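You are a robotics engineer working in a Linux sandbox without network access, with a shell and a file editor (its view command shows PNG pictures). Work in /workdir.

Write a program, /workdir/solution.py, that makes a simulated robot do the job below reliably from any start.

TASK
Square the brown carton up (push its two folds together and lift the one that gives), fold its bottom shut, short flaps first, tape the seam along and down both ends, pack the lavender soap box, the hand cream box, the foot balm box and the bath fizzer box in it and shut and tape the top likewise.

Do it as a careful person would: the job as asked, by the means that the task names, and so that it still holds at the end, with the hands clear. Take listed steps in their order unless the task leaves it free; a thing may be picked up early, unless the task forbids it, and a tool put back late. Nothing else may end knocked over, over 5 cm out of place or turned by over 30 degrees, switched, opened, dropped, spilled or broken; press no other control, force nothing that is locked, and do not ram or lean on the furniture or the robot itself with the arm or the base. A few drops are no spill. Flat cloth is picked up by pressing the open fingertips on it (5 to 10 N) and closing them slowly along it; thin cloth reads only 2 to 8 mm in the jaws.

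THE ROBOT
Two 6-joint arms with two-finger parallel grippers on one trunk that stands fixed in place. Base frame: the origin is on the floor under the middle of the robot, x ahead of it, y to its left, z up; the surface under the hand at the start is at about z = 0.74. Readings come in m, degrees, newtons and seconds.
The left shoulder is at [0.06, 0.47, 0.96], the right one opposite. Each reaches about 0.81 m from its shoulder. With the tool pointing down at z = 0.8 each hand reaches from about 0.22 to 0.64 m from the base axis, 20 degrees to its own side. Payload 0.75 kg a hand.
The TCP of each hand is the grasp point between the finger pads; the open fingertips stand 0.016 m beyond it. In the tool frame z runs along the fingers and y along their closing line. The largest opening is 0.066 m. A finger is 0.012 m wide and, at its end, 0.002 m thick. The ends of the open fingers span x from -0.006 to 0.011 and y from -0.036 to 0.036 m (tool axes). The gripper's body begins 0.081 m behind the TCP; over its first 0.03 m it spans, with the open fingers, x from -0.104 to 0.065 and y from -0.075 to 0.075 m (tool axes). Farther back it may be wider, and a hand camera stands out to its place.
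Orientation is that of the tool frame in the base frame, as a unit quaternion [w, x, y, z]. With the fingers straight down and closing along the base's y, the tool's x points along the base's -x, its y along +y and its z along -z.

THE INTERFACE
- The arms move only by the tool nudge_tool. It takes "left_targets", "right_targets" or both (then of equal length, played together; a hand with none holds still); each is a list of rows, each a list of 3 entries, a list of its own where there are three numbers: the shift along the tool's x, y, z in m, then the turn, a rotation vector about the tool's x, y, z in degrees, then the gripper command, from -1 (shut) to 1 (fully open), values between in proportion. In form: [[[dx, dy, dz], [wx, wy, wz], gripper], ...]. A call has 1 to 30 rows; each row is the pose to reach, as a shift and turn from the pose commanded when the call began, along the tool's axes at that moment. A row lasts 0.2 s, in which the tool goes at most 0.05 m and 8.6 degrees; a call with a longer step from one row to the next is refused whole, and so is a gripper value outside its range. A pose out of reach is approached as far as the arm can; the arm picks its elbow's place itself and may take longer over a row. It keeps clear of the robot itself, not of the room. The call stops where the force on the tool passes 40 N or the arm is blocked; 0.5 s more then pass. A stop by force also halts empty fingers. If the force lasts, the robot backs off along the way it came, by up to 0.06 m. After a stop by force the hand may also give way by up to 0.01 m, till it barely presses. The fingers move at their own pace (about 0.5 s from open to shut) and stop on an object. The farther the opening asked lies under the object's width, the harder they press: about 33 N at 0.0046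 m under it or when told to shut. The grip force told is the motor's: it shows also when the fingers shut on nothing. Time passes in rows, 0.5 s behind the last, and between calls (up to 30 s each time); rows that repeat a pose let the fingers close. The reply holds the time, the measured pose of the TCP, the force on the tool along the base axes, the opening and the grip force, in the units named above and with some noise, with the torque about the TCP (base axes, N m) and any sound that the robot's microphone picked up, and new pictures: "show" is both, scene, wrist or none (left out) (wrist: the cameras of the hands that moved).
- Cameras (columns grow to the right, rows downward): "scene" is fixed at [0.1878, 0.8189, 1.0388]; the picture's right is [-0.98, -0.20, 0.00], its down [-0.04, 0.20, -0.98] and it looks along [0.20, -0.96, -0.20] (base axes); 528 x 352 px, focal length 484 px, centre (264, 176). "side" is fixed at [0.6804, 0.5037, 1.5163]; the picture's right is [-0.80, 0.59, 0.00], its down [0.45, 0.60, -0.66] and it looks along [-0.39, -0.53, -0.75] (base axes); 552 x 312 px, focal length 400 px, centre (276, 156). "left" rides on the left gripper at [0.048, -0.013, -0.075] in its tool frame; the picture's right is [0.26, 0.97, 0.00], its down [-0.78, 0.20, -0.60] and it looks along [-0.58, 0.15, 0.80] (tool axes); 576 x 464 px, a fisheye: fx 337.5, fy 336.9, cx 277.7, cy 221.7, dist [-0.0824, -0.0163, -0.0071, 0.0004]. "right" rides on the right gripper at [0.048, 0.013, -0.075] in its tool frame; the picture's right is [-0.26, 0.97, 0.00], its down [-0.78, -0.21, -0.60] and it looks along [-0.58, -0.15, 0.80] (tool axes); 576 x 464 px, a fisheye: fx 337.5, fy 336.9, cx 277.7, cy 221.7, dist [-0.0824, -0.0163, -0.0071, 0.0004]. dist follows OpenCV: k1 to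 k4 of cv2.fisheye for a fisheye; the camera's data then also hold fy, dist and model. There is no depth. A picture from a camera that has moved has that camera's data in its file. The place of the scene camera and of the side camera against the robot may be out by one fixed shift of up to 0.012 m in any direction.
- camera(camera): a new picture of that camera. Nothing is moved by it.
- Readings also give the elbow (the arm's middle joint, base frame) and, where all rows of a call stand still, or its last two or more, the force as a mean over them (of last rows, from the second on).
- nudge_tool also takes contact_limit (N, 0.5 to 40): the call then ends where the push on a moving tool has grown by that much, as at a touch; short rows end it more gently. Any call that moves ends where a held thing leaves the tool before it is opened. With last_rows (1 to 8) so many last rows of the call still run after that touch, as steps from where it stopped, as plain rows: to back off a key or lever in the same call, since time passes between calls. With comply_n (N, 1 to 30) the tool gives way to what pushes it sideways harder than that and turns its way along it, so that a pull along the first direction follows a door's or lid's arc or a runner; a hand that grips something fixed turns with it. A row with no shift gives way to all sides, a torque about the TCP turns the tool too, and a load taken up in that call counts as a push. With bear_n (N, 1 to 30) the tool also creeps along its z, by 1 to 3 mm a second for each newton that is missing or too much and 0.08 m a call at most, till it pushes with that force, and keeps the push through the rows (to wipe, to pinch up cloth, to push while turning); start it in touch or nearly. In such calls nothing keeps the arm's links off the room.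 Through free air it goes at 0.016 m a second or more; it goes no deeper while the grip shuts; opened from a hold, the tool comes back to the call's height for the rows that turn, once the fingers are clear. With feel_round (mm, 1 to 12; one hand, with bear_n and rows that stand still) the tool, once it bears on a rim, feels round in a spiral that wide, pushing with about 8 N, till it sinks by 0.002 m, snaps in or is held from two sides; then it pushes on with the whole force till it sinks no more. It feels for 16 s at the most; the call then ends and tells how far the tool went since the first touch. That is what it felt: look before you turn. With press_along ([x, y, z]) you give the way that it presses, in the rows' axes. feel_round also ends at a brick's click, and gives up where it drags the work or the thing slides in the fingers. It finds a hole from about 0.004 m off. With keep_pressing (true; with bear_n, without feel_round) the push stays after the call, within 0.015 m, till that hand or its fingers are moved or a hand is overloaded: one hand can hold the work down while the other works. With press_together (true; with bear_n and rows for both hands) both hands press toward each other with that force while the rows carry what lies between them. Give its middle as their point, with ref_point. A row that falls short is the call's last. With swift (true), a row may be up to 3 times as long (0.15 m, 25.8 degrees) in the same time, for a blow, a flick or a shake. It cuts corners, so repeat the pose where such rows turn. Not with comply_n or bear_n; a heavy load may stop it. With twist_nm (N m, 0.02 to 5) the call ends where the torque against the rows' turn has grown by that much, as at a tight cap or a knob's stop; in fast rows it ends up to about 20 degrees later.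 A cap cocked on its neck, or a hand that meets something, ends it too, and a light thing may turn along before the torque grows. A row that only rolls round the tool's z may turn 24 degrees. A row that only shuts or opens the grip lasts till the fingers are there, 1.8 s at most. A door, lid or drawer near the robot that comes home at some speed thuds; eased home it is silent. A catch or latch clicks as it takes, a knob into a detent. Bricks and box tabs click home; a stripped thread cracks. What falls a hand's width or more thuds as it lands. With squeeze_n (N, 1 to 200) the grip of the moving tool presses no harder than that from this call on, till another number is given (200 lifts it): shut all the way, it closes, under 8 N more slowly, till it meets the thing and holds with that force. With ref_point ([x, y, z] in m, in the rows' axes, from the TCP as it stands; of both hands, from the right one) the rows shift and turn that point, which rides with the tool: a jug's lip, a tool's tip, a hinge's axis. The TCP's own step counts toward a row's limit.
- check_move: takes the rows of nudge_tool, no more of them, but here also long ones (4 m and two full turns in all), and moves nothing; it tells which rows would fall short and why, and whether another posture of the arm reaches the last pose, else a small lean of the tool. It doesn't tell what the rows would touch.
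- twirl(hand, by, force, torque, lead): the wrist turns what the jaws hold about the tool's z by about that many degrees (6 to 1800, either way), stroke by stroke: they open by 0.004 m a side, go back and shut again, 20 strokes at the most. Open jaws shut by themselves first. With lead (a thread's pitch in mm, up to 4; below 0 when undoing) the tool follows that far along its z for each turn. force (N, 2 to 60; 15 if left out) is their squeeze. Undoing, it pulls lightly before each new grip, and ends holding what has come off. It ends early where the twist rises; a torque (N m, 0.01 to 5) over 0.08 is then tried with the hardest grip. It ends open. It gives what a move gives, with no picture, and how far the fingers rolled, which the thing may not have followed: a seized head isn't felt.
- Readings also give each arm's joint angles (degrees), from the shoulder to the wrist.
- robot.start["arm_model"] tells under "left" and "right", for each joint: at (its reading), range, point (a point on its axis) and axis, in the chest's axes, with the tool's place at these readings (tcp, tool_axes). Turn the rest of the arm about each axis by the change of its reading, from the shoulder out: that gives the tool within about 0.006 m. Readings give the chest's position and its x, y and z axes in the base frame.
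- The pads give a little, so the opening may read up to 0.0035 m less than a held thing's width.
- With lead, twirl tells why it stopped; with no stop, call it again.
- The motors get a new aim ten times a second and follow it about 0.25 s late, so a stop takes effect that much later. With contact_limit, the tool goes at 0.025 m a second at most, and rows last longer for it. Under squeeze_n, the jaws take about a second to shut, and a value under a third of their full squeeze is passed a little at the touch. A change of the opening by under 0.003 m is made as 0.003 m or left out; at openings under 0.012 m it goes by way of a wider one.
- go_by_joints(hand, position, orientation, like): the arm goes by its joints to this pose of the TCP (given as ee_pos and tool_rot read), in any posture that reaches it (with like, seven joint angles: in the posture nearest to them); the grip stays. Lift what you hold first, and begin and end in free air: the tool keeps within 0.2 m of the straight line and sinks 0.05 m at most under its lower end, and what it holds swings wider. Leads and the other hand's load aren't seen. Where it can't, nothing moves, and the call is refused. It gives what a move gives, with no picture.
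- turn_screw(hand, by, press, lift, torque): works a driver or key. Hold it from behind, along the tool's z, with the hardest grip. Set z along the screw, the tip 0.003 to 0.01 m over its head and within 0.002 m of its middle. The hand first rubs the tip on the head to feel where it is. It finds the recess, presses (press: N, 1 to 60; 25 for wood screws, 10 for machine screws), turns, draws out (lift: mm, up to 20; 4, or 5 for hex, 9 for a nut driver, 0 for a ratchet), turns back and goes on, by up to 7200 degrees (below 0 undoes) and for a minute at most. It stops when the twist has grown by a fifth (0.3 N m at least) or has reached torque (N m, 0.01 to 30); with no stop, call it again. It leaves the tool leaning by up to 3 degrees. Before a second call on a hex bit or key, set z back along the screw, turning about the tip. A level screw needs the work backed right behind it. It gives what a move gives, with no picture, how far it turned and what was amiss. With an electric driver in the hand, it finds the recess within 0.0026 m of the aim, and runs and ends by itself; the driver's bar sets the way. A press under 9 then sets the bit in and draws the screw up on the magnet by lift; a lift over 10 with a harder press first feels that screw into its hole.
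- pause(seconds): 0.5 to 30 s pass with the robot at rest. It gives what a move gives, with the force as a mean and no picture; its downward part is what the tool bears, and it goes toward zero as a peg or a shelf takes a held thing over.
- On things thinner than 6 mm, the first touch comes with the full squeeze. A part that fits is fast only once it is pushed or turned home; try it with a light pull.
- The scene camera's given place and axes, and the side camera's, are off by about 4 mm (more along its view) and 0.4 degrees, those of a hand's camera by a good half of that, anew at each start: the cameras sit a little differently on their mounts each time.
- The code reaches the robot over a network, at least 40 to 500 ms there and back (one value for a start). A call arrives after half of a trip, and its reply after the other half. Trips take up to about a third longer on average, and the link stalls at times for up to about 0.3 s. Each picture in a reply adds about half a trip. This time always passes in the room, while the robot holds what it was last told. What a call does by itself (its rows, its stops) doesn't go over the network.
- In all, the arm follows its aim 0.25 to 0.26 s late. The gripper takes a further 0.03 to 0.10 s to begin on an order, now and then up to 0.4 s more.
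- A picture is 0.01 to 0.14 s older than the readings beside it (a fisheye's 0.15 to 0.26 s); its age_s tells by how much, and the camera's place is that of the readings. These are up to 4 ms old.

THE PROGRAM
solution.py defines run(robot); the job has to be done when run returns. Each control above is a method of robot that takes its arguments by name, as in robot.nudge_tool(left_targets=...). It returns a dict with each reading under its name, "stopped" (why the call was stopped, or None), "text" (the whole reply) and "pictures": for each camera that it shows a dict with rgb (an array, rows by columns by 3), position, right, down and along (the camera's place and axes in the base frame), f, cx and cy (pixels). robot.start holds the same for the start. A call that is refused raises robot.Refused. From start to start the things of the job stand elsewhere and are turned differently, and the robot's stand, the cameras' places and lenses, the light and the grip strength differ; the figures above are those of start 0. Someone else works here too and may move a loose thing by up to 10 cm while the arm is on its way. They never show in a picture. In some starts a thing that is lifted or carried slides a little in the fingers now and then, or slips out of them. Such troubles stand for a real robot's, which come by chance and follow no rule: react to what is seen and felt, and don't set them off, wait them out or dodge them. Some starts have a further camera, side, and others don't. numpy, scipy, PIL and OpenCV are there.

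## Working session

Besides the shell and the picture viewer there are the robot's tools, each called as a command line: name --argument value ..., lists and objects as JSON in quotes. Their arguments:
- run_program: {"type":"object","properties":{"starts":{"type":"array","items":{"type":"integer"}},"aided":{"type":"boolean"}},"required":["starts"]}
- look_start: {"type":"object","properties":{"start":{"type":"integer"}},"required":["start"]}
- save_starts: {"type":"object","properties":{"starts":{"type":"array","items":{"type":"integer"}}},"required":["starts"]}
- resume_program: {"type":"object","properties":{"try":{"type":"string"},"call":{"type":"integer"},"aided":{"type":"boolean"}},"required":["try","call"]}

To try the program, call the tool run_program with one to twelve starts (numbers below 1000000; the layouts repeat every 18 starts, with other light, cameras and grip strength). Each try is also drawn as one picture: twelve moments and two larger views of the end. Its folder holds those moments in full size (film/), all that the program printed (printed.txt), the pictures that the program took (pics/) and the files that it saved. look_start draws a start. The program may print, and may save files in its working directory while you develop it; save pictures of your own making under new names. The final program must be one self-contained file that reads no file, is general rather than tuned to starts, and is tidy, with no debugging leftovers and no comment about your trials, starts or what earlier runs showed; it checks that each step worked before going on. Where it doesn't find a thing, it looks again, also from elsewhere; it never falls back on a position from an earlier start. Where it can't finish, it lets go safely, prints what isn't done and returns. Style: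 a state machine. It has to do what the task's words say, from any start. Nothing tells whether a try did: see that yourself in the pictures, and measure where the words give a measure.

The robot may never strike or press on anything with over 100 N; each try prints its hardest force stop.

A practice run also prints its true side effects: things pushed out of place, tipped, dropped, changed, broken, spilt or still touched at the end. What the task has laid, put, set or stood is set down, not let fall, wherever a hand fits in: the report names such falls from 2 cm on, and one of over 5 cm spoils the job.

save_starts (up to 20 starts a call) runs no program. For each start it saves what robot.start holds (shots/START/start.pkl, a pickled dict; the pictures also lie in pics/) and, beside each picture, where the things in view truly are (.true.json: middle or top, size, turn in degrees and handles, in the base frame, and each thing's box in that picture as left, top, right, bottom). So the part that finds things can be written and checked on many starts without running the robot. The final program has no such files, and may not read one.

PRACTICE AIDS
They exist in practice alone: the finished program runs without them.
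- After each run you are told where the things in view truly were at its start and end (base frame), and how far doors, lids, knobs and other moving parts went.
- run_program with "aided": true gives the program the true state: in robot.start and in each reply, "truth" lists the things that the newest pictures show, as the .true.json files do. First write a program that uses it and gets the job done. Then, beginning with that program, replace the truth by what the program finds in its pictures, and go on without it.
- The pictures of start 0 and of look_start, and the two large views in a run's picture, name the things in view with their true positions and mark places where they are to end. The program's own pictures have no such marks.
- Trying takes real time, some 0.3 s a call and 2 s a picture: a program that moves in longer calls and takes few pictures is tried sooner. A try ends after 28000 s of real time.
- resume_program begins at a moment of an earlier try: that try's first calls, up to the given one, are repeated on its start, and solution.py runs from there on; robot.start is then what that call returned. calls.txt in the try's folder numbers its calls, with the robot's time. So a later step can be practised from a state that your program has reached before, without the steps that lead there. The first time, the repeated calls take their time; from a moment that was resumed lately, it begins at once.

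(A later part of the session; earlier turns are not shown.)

```bash
cd /workdir && cat src/10_geometry.py src/20_motion.py
```

```text
import re

import cv2
import numpy as np
from scipy.ndimage import map_coordinates
from scipy.optimize import least_squares, minimize
from scipy.spatial.transform import Rotation

TABLE = 0.74
HANDS = ("left", "right")


class Trouble(Exception):
    """A step did not work and cannot be put right where it stands."""


# ---------------------------------------------------------------- geometry

def vec(*values):
    return np.array(values, float)


def unit(v):
    return v / np.linalg.norm(v, axis=-1, keepdims=True)


def wrap(angle):
    return (angle + 180) % 360 - 180


def cos_sin(angle):
    return np.cos(np.radians(angle)), np.sin(np.radians(angle))


def rot_x(angle):
    c, s = cos_sin(angle)
    return np.array([[1, 0, 0], [0, c, -s], [0, s, c]])


def rot_y(angle):
    c, s = cos_sin(angle)
    return np.array([[c, 0, s], [0, 1, 0], [-s, 0, c]])


def rot_z(angle):
    c, s = cos_sin(angle)
    return np.array([[c, -s, 0], [s, c, 0], [0, 0, 1]])


def from_rotvec(v):
    return Rotation.from_rotvec(v, degrees=True).as_matrix()


def to_rotvec(R):
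    return Rotation.from_matrix(R).as_rotvec(degrees=True)


class Pose:
    """A rigid placement. pose @ pose composes, pose @ points maps points."""

    def __init__(self, p=(0, 0, 0), R=None):
        self.p = np.array(p, float)
        self.R = np.eye(3) if R is None else R

    def __matmul__(self, other):
        if isinstance(other, Pose):
            return Pose(self.p + self.R @ other.p, self.R @ other.R)
        return self.p + np.asarray(other, float) @ self.R.T

    def inv(self):
        return Pose(-self.R.T @ self.p, self.R.T)

    def shifted(self, *shift):
        return Pose(self.p + np.ravel(shift), self.R)

    def toward(self, other, t):
        return Pose(self.p + t * (other.p - self.p), self.R @ from_rotvec(t * to_rotvec(self.R.T @ other.R)))

    def gap(self, other):
        """Distance and angle to another pose."""
        return np.linalg.norm(other.p - self.p), np.linalg.norm(to_rotvec(self.R.T @ other.R))

    @property
    def yaw(self):
        return np.degrees(np.arctan2(self.R[1, 0], self.R[0, 0]))


def on_table(x, y, yaw):
    return Pose((x, y, TABLE), rot_z(yaw))


def aim(heading, tilt=0.0, roll=0.0):
    """Tool axes: fingers tilted from straight down toward a heading, then rolled about themselves."""
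    return rot_z(heading) @ rot_y(-tilt) @ np.diag([-1.0, 1, -1]) @ rot_z(roll)


def placed(point, R, at):
    """The tool pose that brings a point of the tool to a place."""
    return Pose(np.array(at, float) - R @ np.array(point, float), R)


# -------------------------------------------------------------- kinematics

SHOULDER = {"left": vec(0.06, 0.47, 0.96), "right": vec(0.06, -0.47, 0.96)}
JOINT_SIGN = {"left": vec(-1, 1, 1, -1, 1, -1), "right": vec(1, 1, 1, 1, 1, 1)}
JOINT_RANGE = np.array([[-175, 175], [-104, 70], [2, 178], [-175, 175], [-105, 126], [-175, 175]], float)
UPPER_ARM, FOREARM, HAND = vec(0.06, 0, 0.3), 0.3, 0.2


def links(hand, q):
    """Elbow, wrist and tool pose at these joint angles."""
    elbow = SHOULDER[hand] + rot_z(q[0]) @ rot_y(q[1]) @ UPPER_ARM
    forearm = rot_z(q[0]) @ rot_y(q[1] + q[2])
    wrist = elbow + FOREARM * forearm[:, 2]
    R = forearm @ rot_z(q[3]) @ rot_y(q[4]) @ rot_z(q[5])
    return elbow, wrist, Pose(wrist + HAND * R[:, 2], R)


def forward(hand, q):
    return links(hand, q)[2]


def inverse(hand, pose, near=None):
    """Joint angles for a tool pose, in the posture nearest to `near`; None if out of reach."""
    w = pose.p - HAND * pose.R[:, 2] - SHOULDER[hand]
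    upper, span = np.linalg.norm(UPPER_ARM), np.linalg.norm(w)
    if not 0.05 < span < upper + FOREARM - 1e-3:
        return None
    crook = np.arctan2(UPPER_ARM[0], UPPER_ARM[2])
    at_shoulder = np.arccos((upper ** 2 + span ** 2 - FOREARM ** 2) / (2 * upper * span))
    at_elbow = np.arccos((upper ** 2 + FOREARM ** 2 - span ** 2) / (2 * upper * FOREARM))
    arm = np.degrees([np.arctan2(w[1], w[0]),
                      np.arctan2(np.hypot(w[0], w[1]), w[2]) - at_shoulder - crook,
                      np.pi - at_elbow + crook])
    M = (rot_z(arm[0]) @ rot_y(arm[1] + arm[2])).T @ pose.R
    wrist = np.degrees([np.arctan2(M[1, 2], M[0, 2]), np.arccos(np.clip(M[2, 2], -1, 1)), np.arctan2(M[2, 1], -M[2, 0])])
    if near is None:
        return np.r_[arm, wrist]
    postures = [np.r_[arm, near[3:] + wrap(x - near[3:])] for x in (wrist, wrist * (1, -1, 1) + (180, 0, 180))]
    return min(postures, key=lambda q: np.abs(q - near).sum())


def joint_margin(q):
    """Degrees left to the nearest joint stop."""
    return -99.0 if q is None else min((q - JOINT_RANGE[:, 0]).min(), (JOINT_RANGE[:, 1] - q).min())


def gravity_load(hand, q):
    """The arm's own weight as torque about the shoulder and the elbow."""
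    elbow, wrist, tool = links(hand, q)
    out = vec(*cos_sin(q[0]), 0)
    masses = [(0.8, (SHOULDER[hand] + elbow) / 2), (0.7, (elbow + wrist) / 2), (0.9, wrist + 0.08 * tool.R[:, 2])]
    return (9.8 * sum(m * (c - SHOULDER[hand]) @ out for m, c in masses),
            9.8 * sum(m * (c - elbow) @ out for m, c in masses[1:]))


# ------------------------------------------------------------------ motion

ROW_TIME, ROW_SHIFT, ROW_TURN = 0.2, 0.04, 6.5
OPEN, SHUT = 0.066, 0.0
FINGERTIP = vec(0.003, 0, 0.016)


class Arm:
    """One arm. Poses are true ones; `errors` tells how the motors' readings differ from them."""

    def __init__(self, hand, reply):
        self.hand = hand
        self.errors = np.zeros(15)
        self.reply = reply
        self.sent = self.read_pose()
        self.opening = OPEN
        self.trim = np.zeros(6)
        self.drift = np.zeros(6)
        self.q = self.joints()

    def read_pose(self):
        w, x, y, z = self.reply[self.hand + "_tool_rot"]
        return Pose(self.reply[self.hand + "_ee_pos"], Rotation.from_quat([x, y, z, w]).as_matrix())

    def read_joints(self):
        told = np.delete(self.reply[self.hand + "_joint angles"], 2) * JOINT_SIGN[self.hand]
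        q = inverse(self.hand, self.read_pose(), told)
        return q if q is not None and np.abs(q - told).max() < 1 else told

    def joints(self):
        return self.read_joints() + self.errors[:6]

    def place(self, q):
        return forward(self.hand, q).shifted(self.errors[6:9])

    def solve(self, pose, near=None):
        return inverse(self.hand, pose.shifted(-self.errors[6:9]), near)

    @property
    def pose(self):
        """Where the tool is."""
        return self.place(self.joints())

    @property
    def target(self):
        """Where the tool was last asked to be."""
        return self.place(self.q)

    @property
    def width(self):
        return self.reply[self.hand + "_width"]

    @property
    def force(self):
        return np.array(self.reply[self.hand + "_ft_force"])

    def lag(self, q):
        """How far the joints are expected to rest from their command, by weight and friction."""
        shoulder, elbow = gravity_load(self.hand, q)
        sag = vec(0, 0.09 * shoulder - 0.05, -0.07 * elbow, 0.3, 0.2, -0.1)
        friction = vec(0.05, 0.15 + 0.05 * abs(shoulder), 0.2, 0.1, 0.15, 0.1)
        return sag - friction * self.drift

    def command(self, q):
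        """The pose to send so that the joints come to q."""
        self.drift = np.clip(self.drift + (q - self.q) / 0.25, -1, 1)
        self.q = q
        return forward(self.hand, q - self.errors[:6] - self.lag(q) + self.trim)

    def halted(self, sent):
        """Take over the pose at which a call was stopped."""
        self.sent = sent
        q = inverse(self.hand, sent, self.read_joints())
        q = (self.read_joints() if q is None else q) + self.errors[:6] - self.trim
        self.q = q + self.lag(q)


class Rig:
    """The two arms and their cameras."""

    def __init__(self, robot):
        self.robot = robot
        self.arms = {hand: Arm(hand, robot.start) for hand in HANDS}
        self.left, self.right = self.arms["left"], self.arms["right"]
        self.mounts = {hand: self.arms[hand].read_pose().inv() @ camera_pose(robot.start["pictures"][hand])
                       for hand in HANDS}

    def call(self, name, **arguments):
        reply = getattr(self.robot, name)(**arguments)
        for arm in self.arms.values():
            if arm.hand + "_ee_pos" in reply:
                arm.reply = reply
        return reply

    def wait(self, seconds=0.5):
        self.call("pause", seconds=seconds)

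    def look(self, hand):
        """A picture from a hand's camera."""
        arm = self.arms[hand]
        picture = self.call("camera", camera=hand)["pictures"][hand]
        return View(picture, hand, arm.read_joints(), arm.read_pose().inv() @ camera_pose(picture), arm.errors)

    def play(self, tracks, **options):
        """Run rows of (joints, opening) for one or both hands. Returns why it stopped, or None."""
        count = len(next(iter(tracks.values())))
        for first in range(0, count, 24):
            rows, sent = {}, {}
            for hand, track in tracks.items():
                arm, part = self.arms[hand], track[first:first + 24]
                sent[hand] = [arm.sent] + [arm.command(q) for q, _ in part]
                steps = [arm.sent.inv() @ pose for pose in sent[hand][1:]]
                rows[hand + "_targets"] = [[s.p.tolist(), to_rotvec(s.R).tolist(), float(np.clip(2 * w / OPEN - 1, -1, 1))]
                                           for s, (_, w) in zip(steps, part)]
                arm.sent, arm.opening = sent[hand][-1], part[-1][1]
            reply = self.call("nudge_tool", **rows, **options)
            if reply["stopped"]:
                for hand in tracks:
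                    self.arms[hand].halted(self.stopped_at(self.arms[hand], sent[hand], reply["text"]))
                return reply["stopped"]
        return None

    @staticmethod
    def stopped_at(arm, poses, text):
        """The commanded pose after a stop: the measured one, or the point on the rows' line nearest to it."""
        here = arm.read_pose()
        row = re.search(r"in row (\d+)", text)
        if "on the row's line" not in text or not row:
            return here
        poses, nearest = poses[:int(row.group(1)) + 1], []
        for a, b in zip(poses, poses[1:]):
            step = b.p - a.p
            nearest.append(a.toward(b, np.clip((here.p - a.p) @ step / (step @ step + 1e-12), 0, 1)))
        return min(nearest, key=lambda pose: np.linalg.norm(pose.p - here.p))

    def move(self, left=None, right=None, speed=0.12, turn=30.0, hold=0, opening=None, **options):
        """Straight lines through poses (one, or a list) for one or both hands, in step with each other."""
        paths = {hand: path if isinstance(path, list) else [path]
                 for hand, path in zip(HANDS, (left, right)) if path is not None}
        tracks = {hand: [] for hand in paths}
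        last = {hand: self.arms[hand].target for hand in paths}
        for k in range(max(map(len, paths.values()))):
            goal = {hand: path[min(k, len(path) - 1)] for hand, path in paths.items()}
            distance, angle = np.max([last[hand].gap(goal[hand]) for hand in paths], axis=0)
            count = max(1, int(np.ceil(max(distance / min(speed * ROW_TIME, ROW_SHIFT * 0.8),
                                           angle / min(turn * ROW_TIME, ROW_TURN)) - 1e-3)))
            for hand, track in tracks.items():
                arm = self.arms[hand]
                for i in range(count):
                    q = arm.solve(last[hand].toward(goal[hand], (i + 1) / count), track[-1][0] if track else arm.q)
                    if joint_margin(q - arm.errors[:6] if q is not None else None) < 0:
                        raise Trouble(f"the {hand} hand cannot reach {np.round(goal[hand].p, 3)}")
                    track.append((q, arm.opening if opening is None else opening))
            last = goal
        return self.play({hand: track + track[-1:] * hold for hand, track in tracks.items()}, **options)

    def swing(self, hand, postures, pace=1.0, **options):
        """Go by the joints through these postures."""
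        arm, track = self.arms[hand], []
        last = arm.q
        for q in postures:
            fine = [arm.place(last + (q - last) * t) for t in np.linspace(0, 1, 9)]
            distance, angle = 8 * np.max([a.gap(b) for a, b in zip(fine, fine[1:])], axis=0)
            count = int(np.ceil(max(distance / (ROW_SHIFT * 0.8), angle / ROW_TURN, np.abs(q - last).max() / 8, 1) / pace))
            track += [(last + (q - last) * (i + 1) / count, arm.opening) for i in range(count)]
            last = q
        return self.play({hand: track}, **options)

    def grip(self, hand, opening, hold=4, **options):
        return self.play({hand: [(self.arms[hand].q, opening)] * hold}, **options)

    def settle(self, *hands, within=0.0015):
        """In free air: trim the command till the tool rests where it was asked to."""
        for _ in range(4):
            off = [self.arms[hand] for hand in hands]
            off = [arm for arm in off if np.any(np.array(arm.pose.gap(arm.target)) > (within, 0.7))]
            if not off:
                return
            for arm in off:
                arm.trim = np.clip(arm.trim + 0.8 * (arm.q - arm.joints()), -2.5, 2.5)
            self.play({arm.hand: [(arm.q, arm.opening)] * 2 for arm in off})

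    def resync(self, hand):
        """In free air: make the commanded pose known again after a stop."""
        arm = self.arms[hand]
        arm.trim = np.zeros(6)
        arm.sent = arm.command(arm.q)
        x, y, z, w = Rotation.from_matrix(arm.sent.R).as_quat()
        like = np.insert((arm.q - arm.errors[:6]) * JOINT_SIGN[hand], 2, 0)
        self.call("go_by_joints", hand=hand, position=arm.sent.p.tolist(),
                  orientation=[float(v) for v in (w, x, y, z)], like=like.tolist())
```

```bash
cd /workdir && cat src/30_camera.py src/40_flat.py
```

```text
# ----------------------------------------------------------------- cameras

def camera_pose(picture):
    axes = np.array([picture["right"], picture["down"], picture["along"]]).T
    return Pose(picture["position"], Rotation.from_matrix(axes).as_matrix())


def true_camera(hand, joints, mount, errors):
    """A hand camera's place, from the joints as read and the arm's errors."""
    tool = forward(hand, joints + errors[:6]).shifted(errors[6:9])
    return tool @ Pose(mount.p + errors[9:12], from_rotvec(errors[12:15]) @ mount.R)


class View:
    """A picture from a hand's fisheye camera, with the place it was taken from."""

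    def __init__(self, picture, hand, joints, mount, errors):
        self.rgb = np.asarray(picture["rgb"])
        self.focal = vec(picture["f"], picture["fy"])
        self.centre = vec(picture["cx"], picture["cy"])
        self.dist = np.array(picture["dist"], float)
        self.hand, self.joints, self.mount = hand, joints, mount
        self.pose = true_camera(hand, joints, mount, errors)
        self.clear = self.unobstructed()

    def bend(self, angle):
        t = np.minimum(angle, 1.25) ** 2
        k = self.dist
        return 1 + t * (k[0] + t * (k[1] + t * (k[2] + t * k[3])))

    def project(self, points, pose=None):
        q = (pose or self.pose).inv() @ points
        radius = np.hypot(q[..., 0], q[..., 1]) + 1e-12
        angle = np.arctan2(radius, q[..., 2])
        return self.centre + self.focal * q[..., :2] * (angle * self.bend(angle) / radius)[..., None]

    def rays(self, pixels):
        q = (np.asarray(pixels, float) - self.centre) / self.focal
        radius = np.linalg.norm(q, axis=-1) + 1e-12
        angle = radius
        for _ in range(10):
            angle = radius / self.bend(angle)
        local = np.concatenate([q * (np.sin(angle) / radius)[..., None], np.cos(angle)[..., None]], -1)
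        return local @ self.pose.R.T

    def unobstructed(self):
        """1 where the picture shows the room, 0 on the open fingers and outside the lens's circle."""
        mask = np.zeros(self.rgb.shape[:2], np.uint8)
        cv2.circle(mask, tuple(int(v) for v in self.centre), 305, 1, -1)
        for side in (-1, 1):
            outline = [(x, side * y, z) for x, y, z in FINGER_CORNERS]
            hull = cv2.convexHull(self.project(outline, self.mount).astype(np.int32))
            cv2.fillConvexPoly(mask, hull, 0)
            cv2.polylines(mask, [hull], True, 0, 26)
        mask[:2] = mask[-2:] = mask[:, :2] = mask[:, -2:] = 0
        return mask

    def sample(self, image, points, pose=None):
        """An image's values at a grid of points in the room."""
        pixels = self.project(points, pose).astype(np.float32)
        return cv2.remap(image, pixels[..., 0], pixels[..., 1], cv2.INTER_LINEAR)


FINGER_CORNERS = [(-0.003, 0.033, 0.016), (0.009, 0.033, 0.016), (0.009, 0.036, 0.016), (-0.003, 0.036, 0.016),
                  (-0.024, 0.034, -0.05), (0.032, 0.036, -0.045), (0.032, 0.058, -0.045), (-0.024, 0.058, -0.05),
                  (0.02, 0.058, -0.07), (-0.017, 0.058, -0.075), (-0.017, 0.038, -0.075)]


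def plan_grid(frame, xs, ys, height):
    """Points of a level grid in a frame; rows follow y, columns x."""
    x, y = np.meshgrid(xs, ys)
    return frame @ np.stack([x, y, np.full_like(x, height)], -1)


def find_edges(view, image, points, outward, span, pose=None):
    """For points on a model's edges, the strongest fall of the image across each edge, within span pixels."""
    along = np.cross(outward, vec(0, 0, 1))
    pixels = view.project(points, pose)
    tangent = unit(view.project(points + 0.001 * along, pose) - pixels)
    normal = np.stack([tangent[:, 1], -tangent[:, 0]], 1)
    normal *= np.sign(((view.project(points + 0.001 * outward, pose) - pixels) * normal).sum(1))[:, None]
    steps = np.arange(-span, span + 0.01, 0.5)
    lines = pixels[:, None] + steps[None, :, None] * normal[:, None]
    values = map_coordinates(image, [lines[..., 1], lines[..., 0]], order=1)
    seen = map_coordinates(view.clear, [lines[..., 1], lines[..., 0]], order=0).min(1) > 0
    fall = values[:, :-4] - values[:, 4:]
    best = fall.argmax(1)
    inner, rows = np.clip(best, 1, fall.shape[1] - 2), np.arange(len(points))
    a, b, c = (fall[rows, inner + k] for k in (-1, 0, 1))
    offset = steps[inner + 2] + 0.5 * np.clip(0.5 * (a - c) / np.minimum(a - 2 * b + c, -1e-6), -1, 1)
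    return pixels + offset[:, None] * normal, normal, seen & (best == inner) & (b > 12)


# --------------------------------------------------------- the flat carton
# Its frame lies on the table under the middle of the front wall, which faces down. x runs from the near fold
# (front wall to left wall) to the far fold (right wall to back wall); the bottom flaps lie toward -y.

LENGTH, WIDTH, HEIGHT, FLAP, BOARD = 0.2, 0.14, 0.101, 0.07, 0.0035
NEAR_FOLD, FAR_FOLD, FLAT_TOP = -0.1, 0.239, 0.0125
FLAT_MIDDLE = vec(0.0695, 0, FLAT_TOP)


def flat_edges():
    """Points on the upper layer's edges, their outward normals, and which of them lie on the slots."""
    lines = [((-0.1, -0.042), (-0.1, 0.042), (-1, 0), False), ((0.239, -0.046), (0.239, 0.046), (1, 0), False)]
    for s in (1, -1):
        lines += [((-0.09, s * 0.1175), (0.03, s * 0.1175), (0, s), False),
                  ((0.048, s * 0.121), (0.23, s * 0.121), (0, s), False),
                  ((-0.097, s * 0.056), (-0.097, s * 0.112), (-1, 0), False),
                  ((0.236, s * 0.056), (0.236, s * 0.115), (1, 0), False),
                  ((0.0364, s * 0.056), (0.0364, s * 0.112), (1, 0), True),
                  ((0.0418, s * 0.056), (0.0418, s * 0.115), (-1, 0), True)]
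    points, outward, slot = [], [], []
    for a, b, normal, is_slot in lines:
        for x, y in np.linspace(a, b, int(np.hypot(b[0] - a[0], b[1] - a[1]) / 0.006)):
            points.append((x, y, np.interp(x, (-0.1, 0.039), (0.0075, FLAT_TOP))))
            outward.append((*normal, 0))
            slot.append(is_slot)
    return np.array(points), np.array(outward, float), np.array(slot)


def card_mask(rgb):
    """1 on what has the colour of lit card."""
    r, g, b = cv2.GaussianBlur(rgb, (0, 0), 1.0).astype(np.float32).transpose(2, 0, 1)
    return ((r > 95) & (r > g - 6) & (r - b > 0.1 * r) & (g > 0.68 * r) & (b > 0.33 * r)).astype(np.float32)


def flat_guesses(view, middle=None):
    """The best matches of the flat carton's outline on the table, in its two senses."""
    step, reach = 0.005, 0.42 if middle is None else 0.31
    centre = on_table(*((0.4, -0.2) if middle is None else middle[:2]), 0)
    axis = np.arange(-reach, reach, step)
    grid = plan_grid(centre, axis, axis, FLAT_TOP)
    evidence = view.sample((2 * card_mask(view.rgb) - 1) * view.clear, grid)
    x, y = np.meshgrid(*[np.arange(-46, 47) * step] * 2)
    best = (-np.inf, None)
    for yaw in range(-180, 0, 3):
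        c, s = cos_sin(yaw)
        outside = np.maximum(np.abs(c * x + s * y) - 0.168, np.abs(c * y - s * x) - 0.12)
        kernel = (0.5 * (outside < 0) + 0.5 * (np.abs(outside + 0.0125) < 0.0125) - (np.abs(outside - 0.0125) < 0.0125))
        score = cv2.filter2D(evidence, -1, kernel.astype(np.float32), borderType=cv2.BORDER_CONSTANT)
        if score.max() > best[0]:
            best = (score.max(), grid[np.unravel_index(score.argmax(), score.shape)], yaw)
    return [on_table(*best[1][:2], best[2] + turn) @ Pose((-FLAT_MIDDLE[0], 0, 0)) for turn in (0, 180)]


def camera_over_flat(view, guess):
    """Fit the camera to the flat carton's edges. Returns its pose in the carton's frame and the edge points that fit."""
    points, outward, slot = flat_edges()
    image = cv2.GaussianBlur(view.rgb[..., 0].astype(np.float32), (0, 0), 0.7)
    start, x = guess.inv() @ view.pose, np.zeros(6)

    def pose(x):
        return Pose(start.p + x[3:], from_rotvec(x[:3]) @ start.R)

    def misfit(x):
        across = ((view.project(points[used], pose(x)) - found[used]) * normal[used]).sum(1)
        return np.r_[across, x[:3] / 6, x[3:] / 0.03]

    for span in (20, 14, 8, 8, 4, 3, 3):
        found, normal, used = find_edges(view, image, points, outward, span, pose(x))
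        used &= ~slot | (span < 6)
        x = least_squares(misfit, x, loss="soft_l1", f_scale=span / 8, max_nfev=12).x
    fits = np.zeros(len(points), bool)
    fits[used] = np.abs(misfit(x)[:-6]) < 1.2
    return pose(x), fits


def sight_flat(view, middle=None):
    """The camera's pose in the flat carton's frame, or None where the picture doesn't show enough of it."""
    _, outward, slot = flat_edges()
    seen = [camera_over_flat(view, guess) for guess in flat_guesses(view, middle)]
    pose, fits = max(seen, key=lambda s: s[1].sum() + 3 * s[1][slot].sum())
    sides = [(fits & ~slot & (outward @ n > 0.5)).sum() for n in ((1, 0, 0), (-1, 0, 0), (0, 1, 0), (0, -1, 0))]
    return pose if fits.sum() > 85 and fits[slot].sum() > 8 and sorted(sides)[1] > 6 else None


# ------------------------------------------------------------- calibration

ERROR_SPREAD = vec(0.6, 0.6, 0.6, 4, 4, 4, 0.015, 0.015, 0.015, 0.003, 0.003, 0.003, 0.3, 0.3, 0.3)
USUAL_POSTURE = {"left": vec(-50, 25, 85, 0, 70, -50), "right": vec(35, 20, 95, 0, 65, 35)}


def fit_errors(sightings):
    """Both arms' errors from (view, camera in the carton's frame, number of the carton's place).

    Returns the errors by hand, the carton's places and each sighting's misfit."""
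    numbers = sorted({n for _, _, n in sightings})

    def unpack(x):
        errors = {hand: x[15 * i:15 * i + 15] * ERROR_SPREAD for i, hand in enumerate(HANDS)}
        return errors, {n: on_table(*x[30 + 3 * i:33 + 3 * i] * (0.01, 0.01, 1)) for i, n in enumerate(numbers)}

    def misfit(x):
        errors, places = unpack(x)
        rows = []
        for view, camera, n in sightings:
            told = places[n].inv() @ true_camera(view.hand, view.joints, view.mount, errors[view.hand])
            off = told @ camera.inv()
            rows += [(off @ FLAT_MIDDLE - FLAT_MIDDLE) / 0.0008, to_rotvec(off.R) / 0.2]
        for hand, q in USUAL_POSTURE.items():
            rows.append((forward(hand, q + errors[hand][:6]).p + errors[hand][6:9] - forward(hand, q).p) / 0.005)
        return np.concatenate(rows + [x[:30]])

    first = [next(view.pose @ camera.inv() for view, camera, k in sightings if k == n) for n in numbers]
    x = np.r_[np.zeros(30), np.ravel([(*100 * place.p[:2], place.yaw) for place in first])]
    for loss in ("linear", "soft_l1"):
        x = least_squares(misfit, x, loss=loss, f_scale=2.0, max_nfev=8).x
    return *unpack(x), np.linalg.norm(misfit(x)[:6 * len(sightings)].reshape(-1, 6), axis=1)
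```

```bash
cd /workdir && cat dev/rig.py dev/e1.py dev/e2.py tmp/t1.py tmp/mont.py dev/vis.py; ls shots/0 shots/0/* snaps; nproc; free -g
```

```text
import numpy as np, pickle, os, glob
from kin import *
np.set_printoptions(precision=4,suppress=True,linewidth=160)
HANDS=('left','right')
import builtins
def print(*a):
    with open('log.txt','a') as f: builtins.print(*a,file=f)

def slerp(R0,R1,t): return R0@Rot.from_rotvec(Rot.from_matrix(R0.T@R1).as_rotvec()*t).as_matrix()
def ang(R0,R1): return np.degrees(Rot.from_matrix(R0.T@R1).magnitude())
def G(w): return float(np.clip(w/.033-1,-1,1))
class Rig:
    def __init__(s,robot):
        s.robot=robot; s.r=robot.start; s.n=0; s.mem={}; s.truth={}
        s.cmd={h:s.pose(h) for h in HANDS}; s.g={h:1.0 for h in HANDS}; s.label=None
        s.take(robot.start)
        if s.r.get('time',0)>0:
            d=pickle.load(open(s.key(),'rb')); s.cmd,s.g,s.n,s.mem,s.label=d
            print('resumed',s.label,s.n)
    def key(s): return '/workdir/snaps/%.1f_%s.pkl'%(s.r['time'],'_'.join('%.3f'%x for x in s.r['right_ee_pos']+s.r['left_ee_pos']))
    def snap(s,label):
        s.take(s.call('pause',seconds=.5))
        pickle.dump((s.cmd,s.g,s.n,s.mem,label),open(s.key(),'wb')); print('SNAP',label,'call',s.n,'t',s.r['time'])
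    def call(s,name,**kw):
        s.n+=1; return getattr(s.robot,name)(**kw)
    def take(s,r):
        if 'time' in r: s.r={**s.r,**r}
        if r.get('pictures'): s.truth.update({t['name']:t for t in r.get('truth',[])}); s.fresh={t['name'] for t in r.get('truth',[])}
        return r
    def pose(s,h): return np.array(s.r[h+'_ee_pos']),Rq(s.r[h+'_tool_rot'])
    def cam(s,c,save=None):
        p=s.take(s.call('camera',camera=c))['pictures'][c]
        if save:
            from PIL import Image; Image.fromarray(p['rgb']).save('v_%s.png'%save)
            pickle.dump(dict(cam=p,r={k:v for k,v in s.r.items() if k not in('pictures','text')},truth=s.truth),open('v_%s.pkl'%save,'wb'))
        return p
    def rows(s,tr,**kw):
        n=len(next(iter(tr.values()))); i=0
        while i<n:
            j=min(n,i+30)
            for h in tr:
                for k in range(i,j):
                    if ang(s.cmd[h][1],tr[h][k][1])>165: j=k; break
            a={}; old=dict(s.cmd)
            for h in tr:
                p0,R0=s.cmd[h]
                a[h+'_targets']=[[(R0.T@(p-p0)).tolist(),Rot.from_matrix(R0.T@R).as_rotvec(degrees=True).tolist(),g] for p,R,g in tr[h][i:j]]
            r=s.take(s.call('nudge_tool',**a,**kw))
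            for h in tr: s.cmd[h]=tr[h][j-1][:2]; s.g[h]=tr[h][j-1][2]
            extra=[l for l in r['text'].split('\n') if not l.startswith(('time','left_','right_','chest','left joints allow','right joints allow','stops so far'))]
            if extra: print('   !',s.n,extra)
            if r['stopped']:
                import re
                m=re.search(r'in row (\d+)',r['text']); k=i+int(m.group(1))-1 if m else j-1
                for h in tr:
                    seq=[old[h]]+[x[:2] for x in tr[h][i:k+1]]; pm=s.pose(h)[0]; best=None
                    for (pa,Ra),(pb,Rb) in zip(seq[:-1],seq[1:]):
                        d=pb-pa; t=np.clip((pm-pa)@d/(d@d+1e-12),0,1); e=np.linalg.norm(pa+t*d-pm)
                        if best is None or e<=best[0]: best=(e,pa+t*d,slerp(Ra,Rb,t))
                    s.cmd[h]=s.pose(h) if 'now the measured one' in r['text'] else best[1:]
                return r
            i=j
        return r
    def move(s,left=None,right=None,v=.15,w=40,hold=0,**kw):
        """waypoints: (p,R[,g]) or a list of them"""
        wp={h:(x if isinstance(x,list) else [x]) for h,x in (('left',left),('right',right)) if x is not None}
        m=max(len(x) for x in wp.values()); cur={h:(*s.cmd[h],s.g[h]) for h in wp}; tr={h:[] for h in wp}
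        for k in range(m):
            nx={}
            for h in wp:
                x=wp[h][min(k,len(wp[h])-1)]
                nx[h]=(cur[h][0] if x[0] is None else np.array(x[0],float),cur[h][1] if x[1] is None else x[1],x[2] if len(x)>2 else cur[h][2])
            n=int(max(1,*[np.ceil(max(np.linalg.norm(nx[h][0]-cur[h][0])/(min(v,.245)*.2),ang(cur[h][1],nx[h][1])/(min(w,42)*.2))-1e-6) for h in wp]))
            for h in wp:
                for i in range(1,n+1): tr[h].append((cur[h][0]+(nx[h][0]-cur[h][0])*i/n,slerp(cur[h][1],nx[h][1],i/n),nx[h][2]))
            cur=nx
        for h in wp: tr[h]+=[tr[h][-1]]*hold
        return s.rows(tr,**kw)
    def grip(s,h,g,hold=4,**kw): return s.move(**{h:(None,None,g)},hold=hold,**kw)
    def st(s,tag=''):
        print('#%d t=%.1f %s'%(s.n,s.r['time'],tag),*['%s e%s %.1f° F%s w%.1f'%(h[0],np.round((s.pose(h)[0]-s.cmd[h][0])*1e3,1),ang(s.pose(h)[1],s.cmd[h][1]),np.round(s.r[h+'_ft_force'],1),s.r[h+'_width']*1e3) for h in HANDS])
    def carton(s,cams=('side',)):
        fr=set()
        for c in cams: s.cam(c,'%03d_%s'%(s.n+1,c)); fr|=s.fresh
        t=s.truth; c=t.get('brown carton',{})
        print('   carton#%d'%s.n,'' if 'brown carton' in fr else 'STALE',c.get('centre'),c.get('yaw'),c.get('tilt'),' '.join('%s=%d'%(''.join(w[0] for w in n.split()[2:]),t[n]['now']) for n in sorted(fr) if 'now' in t[n]))

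    def q(s,h):
        q=np.delete(np.array(s.r[h+'_joint angles']),2)
        return q*V(-1,1,1,-1,1,-1) if h=='left' else q
    def joints(s,h,p,R,like=None):
        q=Rot.from_matrix(R).as_quat(); kw={}
        if like is not None:
            l=like*V(-1,1,1,-1,1,-1) if h=='left' else like; kw['like']=np.insert(l,2,0).tolist()
        r=s.take(s.call('go_by_joints',hand=h,position=[float(x) for x in p],orientation=[float(x) for x in (q[3],q[0],q[1],q[2])],**kw)); s.cmd[h]=(np.array(p,float),R); return r
def frame(t):
    i=t['brown carton inside']; y=i['yaw']; R=Rz(y)
    return V(*i['top'][:2],.74)+R@V(0,.045,0),R,y
from rig import *
def run(robot):
    s=Rig(robot); O,C,y=frame(s.truth)
    W=lambda x,yy,z:O+C@V(x,yy,z)
    RL=tool(y,40); RR=tool(y+180,25)
    tip=V(-.006,0,.016)
    L=lambda x,z:(W(x,0,z)-RL@tip,RL); Rr=lambda x,z:(W(x,0,z)-RR@tip,RR)
    loc=lambda h:np.round(C.T@(s.pose(h)[0]+s.pose(h)[1]@tip-O)*1e3,1)
    def st(tag): s.st(tag); print('    tips',loc('left'),loc('right'))
    s.move(left=L(-.12,.15),right=Rr(.26,.15))
    s.move(left=L(-.12,.02),right=Rr(.26,.02)); st('above')
    s.move(left=L(-.12,-.004),right=Rr(.26,-.01),v=.03); st('down')
    s.move(left=L(-.12,-.010),right=Rr(.26,-.016),v=.03); st('down')
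    s.move(left=L(-.10,.002),right=Rr(.24,-.002),v=.03,show='wrist'); st('at folds')
    s.move(left=L(-.088,.002),right=Rr(.226,-.002),v=.03); st('pushed')
    s.carton(('scene',))
    for th in (10,20,35,50,70,90):
        a=np.radians(th)
        s.move(right=Rr(.1+.14*np.cos(a)-.012,.14*np.sin(a)*(1 if th<40 else .9)),v=.04); st('th %d'%th)
        s.carton(('scene',))
    s.snap('up')
    s.move(right=Rr(.2,.15),v=.04); s.st(); s.carton(('scene',))
    s.move(left=L(-.14,.02),v=.04); s.st(); s.carton(('scene',))
    s.take(s.call('pause',seconds=10)); s.carton(('scene',))
from rig import *
BODY=np.array([[x,y,z] for x in (-.104,.065) for y in (-.075,.075) for z in (-.081,-.13)]+[[0,.04,.016],[0,-.04,.016],[0,0,-.25]])
def run(robot):
    s=Rig(robot); O,C,y=frame(s.truth); mid=O+C@V(.07,0,.01); rng=np.random.default_rng(2); data=[]
    park={'left':(V(.3,.42,1.05),DOWN),'right':(V(.3,-.45,1.05),DOWN)}
    for h,o in (('right','left'),('left','right')):
        s.move(**{o:park[o]}); k=0; sg=1 if h=='right' else -1; tries=0
        along=V(-.58,-.15*sg,.8); cp=V(.048,.013*sg,-.075)
        while k<26 and tries<200000:
            tries+=1
            R=tool(rng.uniform(-180,180),rng.uniform(25 if k%4 else 0,85),rng.uniform(-180,180))
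            a=R@along
            if a[2]>-.6: continue
            p=mid-a*rng.uniform(.18,.33)-R@cp+rng.uniform(-.03,.03,3)
            if p[2]<.8 or p[0]>.55 or p[0]<.2 or sg*p[1]>.15: continue
            if k%3==1 and abs((ik(h,p,R,s.q(h)) if ik(h,p,R) is not None else V(0,0,0,0))[3])<45: continue
            q=s.q(h); ok=True; Q=[]
            for t in np.linspace(0,1,15):
                pp,RR=s.cmd[h][0]*(1-t)+p*t,slerp(s.cmd[h][1],R,t)
                q=ik(h,pp,RR,q); B=pp+BODY@RR.T; Q.append(q)
                if margin(q)<8 or abs(q[4])<18 or q[2]<35 or q[4]>112 or B[:,2].min()<.83 or (B[:,0]-.5*(B[:,2]-.83)).max()>.56 or (B[B[:,0]<.22,2]<.9).any(): ok=False; break
            if not ok: continue
            s.move(**{h:(p,R)},v=.2,hold=2); c=s.cam(h); k+=1
            data.append(dict(h=h,cmd=(p,R),qc=q,q=s.q(h),q0=Q[-2],Q=Q,pose=s.pose(h),cam=c,F=s.r[h+'_ft_force'],T=s.r[h+'_ft_torque']))
            print(h,np.round(q),np.round(s.q(h)-q,1))
        s.move(**{h:(s.cmd[h][0]+V(0,0,.08),None)})
        s.joints(h,*park[h],like=ik(h,*park[h]))
    pickle.dump(dict(truth=s.truth,data=data),open('cal.pkl','wb'))
    s.move(left=(V(.33,.10,1.0),tool(-90,50)),right=(V(.33,-.1,.97),tool(90,0)))
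    s.cam('left','g0'); s.grip('right',-1); s.cam('left','g1'); s.cam('right','g3')
    s.move(right=(None,tool(0,0),1),hold=2); s.cam('left','g2')
import sys,pickle,time; sys.path.insert(0,'/workdir/dev')
from sol import *
from PIL import Image
np.set_printoptions(precision=2,suppress=True,linewidth=170)
for run in ('006_start1','004_start10'):
    d=pickle.load(open(f'/workdir/runs/{run}/cal.pkl','rb')); S=[]; t0=time.time(); ims=[]
    for x in d['data']:
        rp=Pose(*x['pose']); v=View(x['cam'],x['h'],inverse(x['h'],rp,x['q']),rp.inv()@camera_pose(x['cam']),np.zeros(15))
        c=sight_flat(v)
        if c is not None: S.append((v,c,0))
        if len(ims)<1 or (x['h']=='left' and len(ims)<2): ims.append(v.rgb//2+(v.clear[...,None]*100).astype(np.uint8))
    print(len(S),len(d['data']),time.time()-t0); t0=time.time()
    e,pl,m=fit_errors(S); print(time.time()-t0,np.sort(m)[[len(m)//2,-4,-3,-2,-1]],pl[0].p*1e3,pl[0].yaw,d['truth']['brown carton']['centre'])
    for h in e: print(h,e[h]*np.r_[[1]*6,[1e3]*6,[1]*3])
Image.fromarray(np.hstack(ims)).save('/workdir/tmp/a.png')
import sys
from PIL import Image, ImageDraw
# usage: mont.py out cols scale files...
out,cols,sc=sys.argv[1],int(sys.argv[2]),float(sys.argv[3]); fs=sys.argv[4:]
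ims=[Image.open(f).convert('RGB') for f in fs]
w=int(max(i.width for i in ims)*sc);h=int(max(i.height for i in ims)*sc)
m=Image.new('RGB',(w*cols,h*((len(ims)+cols-1)//cols)))
for k,(i,f) in enumerate(zip(ims,fs)):
    i=i.resize((int(i.width*sc),int(i.height*sc)),Image.LANCZOS)
    d=ImageDraw.Draw(i); d.rectangle([0,0,110,12],fill='black'); d.text((2,0),f.split('/')[-1][:-4],fill='yellow')
    m.paste(i,(w*(k%cols),h*(k//cols)))
m.save(out)
import numpy as np, cv2, json
from PIL import Image
def load(path):
    c=json.load(open(path[:-4]+'.json'))
    c={k:(np.array(v) if isinstance(v,list) else v) for k,v in c.items()}
    c['rgb']=np.array(Image.open(path).convert('RGB')); return c
def camR(c): return np.array([c['right'],c['down'],c['along']]).T
def project(c,P,R=None,t=None):
    R=camR(c) if R is None else R; t=c['position'] if t is None else t
    q=(np.asarray(P,float)-t)@R
    if c.get('model')=='fisheye':
        r=np.hypot(q[...,0],q[...,1])+1e-12; th=np.arctan2(r,q[...,2]); k=c['dist']; t2=np.minimum(th,1.25)**2
        d=th*(1+t2*(k[0]+t2*(k[1]+t2*(k[2]+t2*k[3]))))
        return np.stack([c['cx']+c['f']*d*q[...,0]/r,c['cy']+c['fy']*d*q[...,1]/r],-1)
    z=np.maximum(q[...,2],1e-3)
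    return np.stack([c['cx']+c['f']*q[...,0]/z,c['cy']+c['f']*q[...,1]/z],-1)
def rays(c,uv,R=None):
    R=camR(c) if R is None else R
    uv=np.asarray(uv,float); x=(uv[...,0]-c['cx'])/c['f']; y=(uv[...,1]-c['cy'])/c.get('fy',c['f'])
    if c.get('model')=='fisheye':
        d=np.hypot(x,y)+1e-12; k=c['dist']; th=d.copy()
        for _ in range(12):
            t2=np.minimum(th,1.25)**2; th=d/(1+t2*(k[0]+t2*(k[1]+t2*(k[2]+t2*k[3]))))
        v=np.stack([np.sin(th)*x/d,np.sin(th)*y/d,np.cos(th)],-1)
    else:
        v=np.stack([x,y,np.ones_like(x)],-1); v/=np.linalg.norm(v,axis=-1,keepdims=True)
    return v@R.T
def onplane(c,uv,z,R=None,t=None):
    t=c['position'] if t is None else t
    v=rays(c,uv,R); return t+v*((z-t[2])/v[...,2])[...,None]
def ortho(c,centre,yaw,z,w,h,res=0.001,R=None,t=None):
    u,v=np.meshgrid((np.arange(int(w/res))+.5)*res-w/2,-((np.arange(int(h/res))+.5)*res-h/2))
    a=np.radians(yaw)
    P=np.stack([centre[0]+u*np.cos(a)-v*np.sin(a),centre[1]+u*np.sin(a)+v*np.cos(a),np.full_like(u,z)],-1)
    m=project(c,P,R,t).astype(np.float32)
    return cv2.remap(c['rgb'],m[...,0],m[...,1],cv2.INTER_CUBIC)
shots/0/start.pkl

shots/0:
pics
start.pkl

shots/0/pics:
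000_left.json
000_left.png
000_left.true.json
000_right.json
000_right.png
000_right.true.json
000_scene.json
000_scene.png
000_scene.true.json
000_side.json
000_side.png
000_side.true.json

snaps:
27.4_0.419_-0.144_0.890_0.477_0.079_0.756.pkl
28.2_0.417_-0.140_0.893_0.475_0.064_0.757.pkl
2
               total        used        free      shared  buff/cache   available
Mem:               3           0           3           0           0           3
Swap:              0           0           0
```

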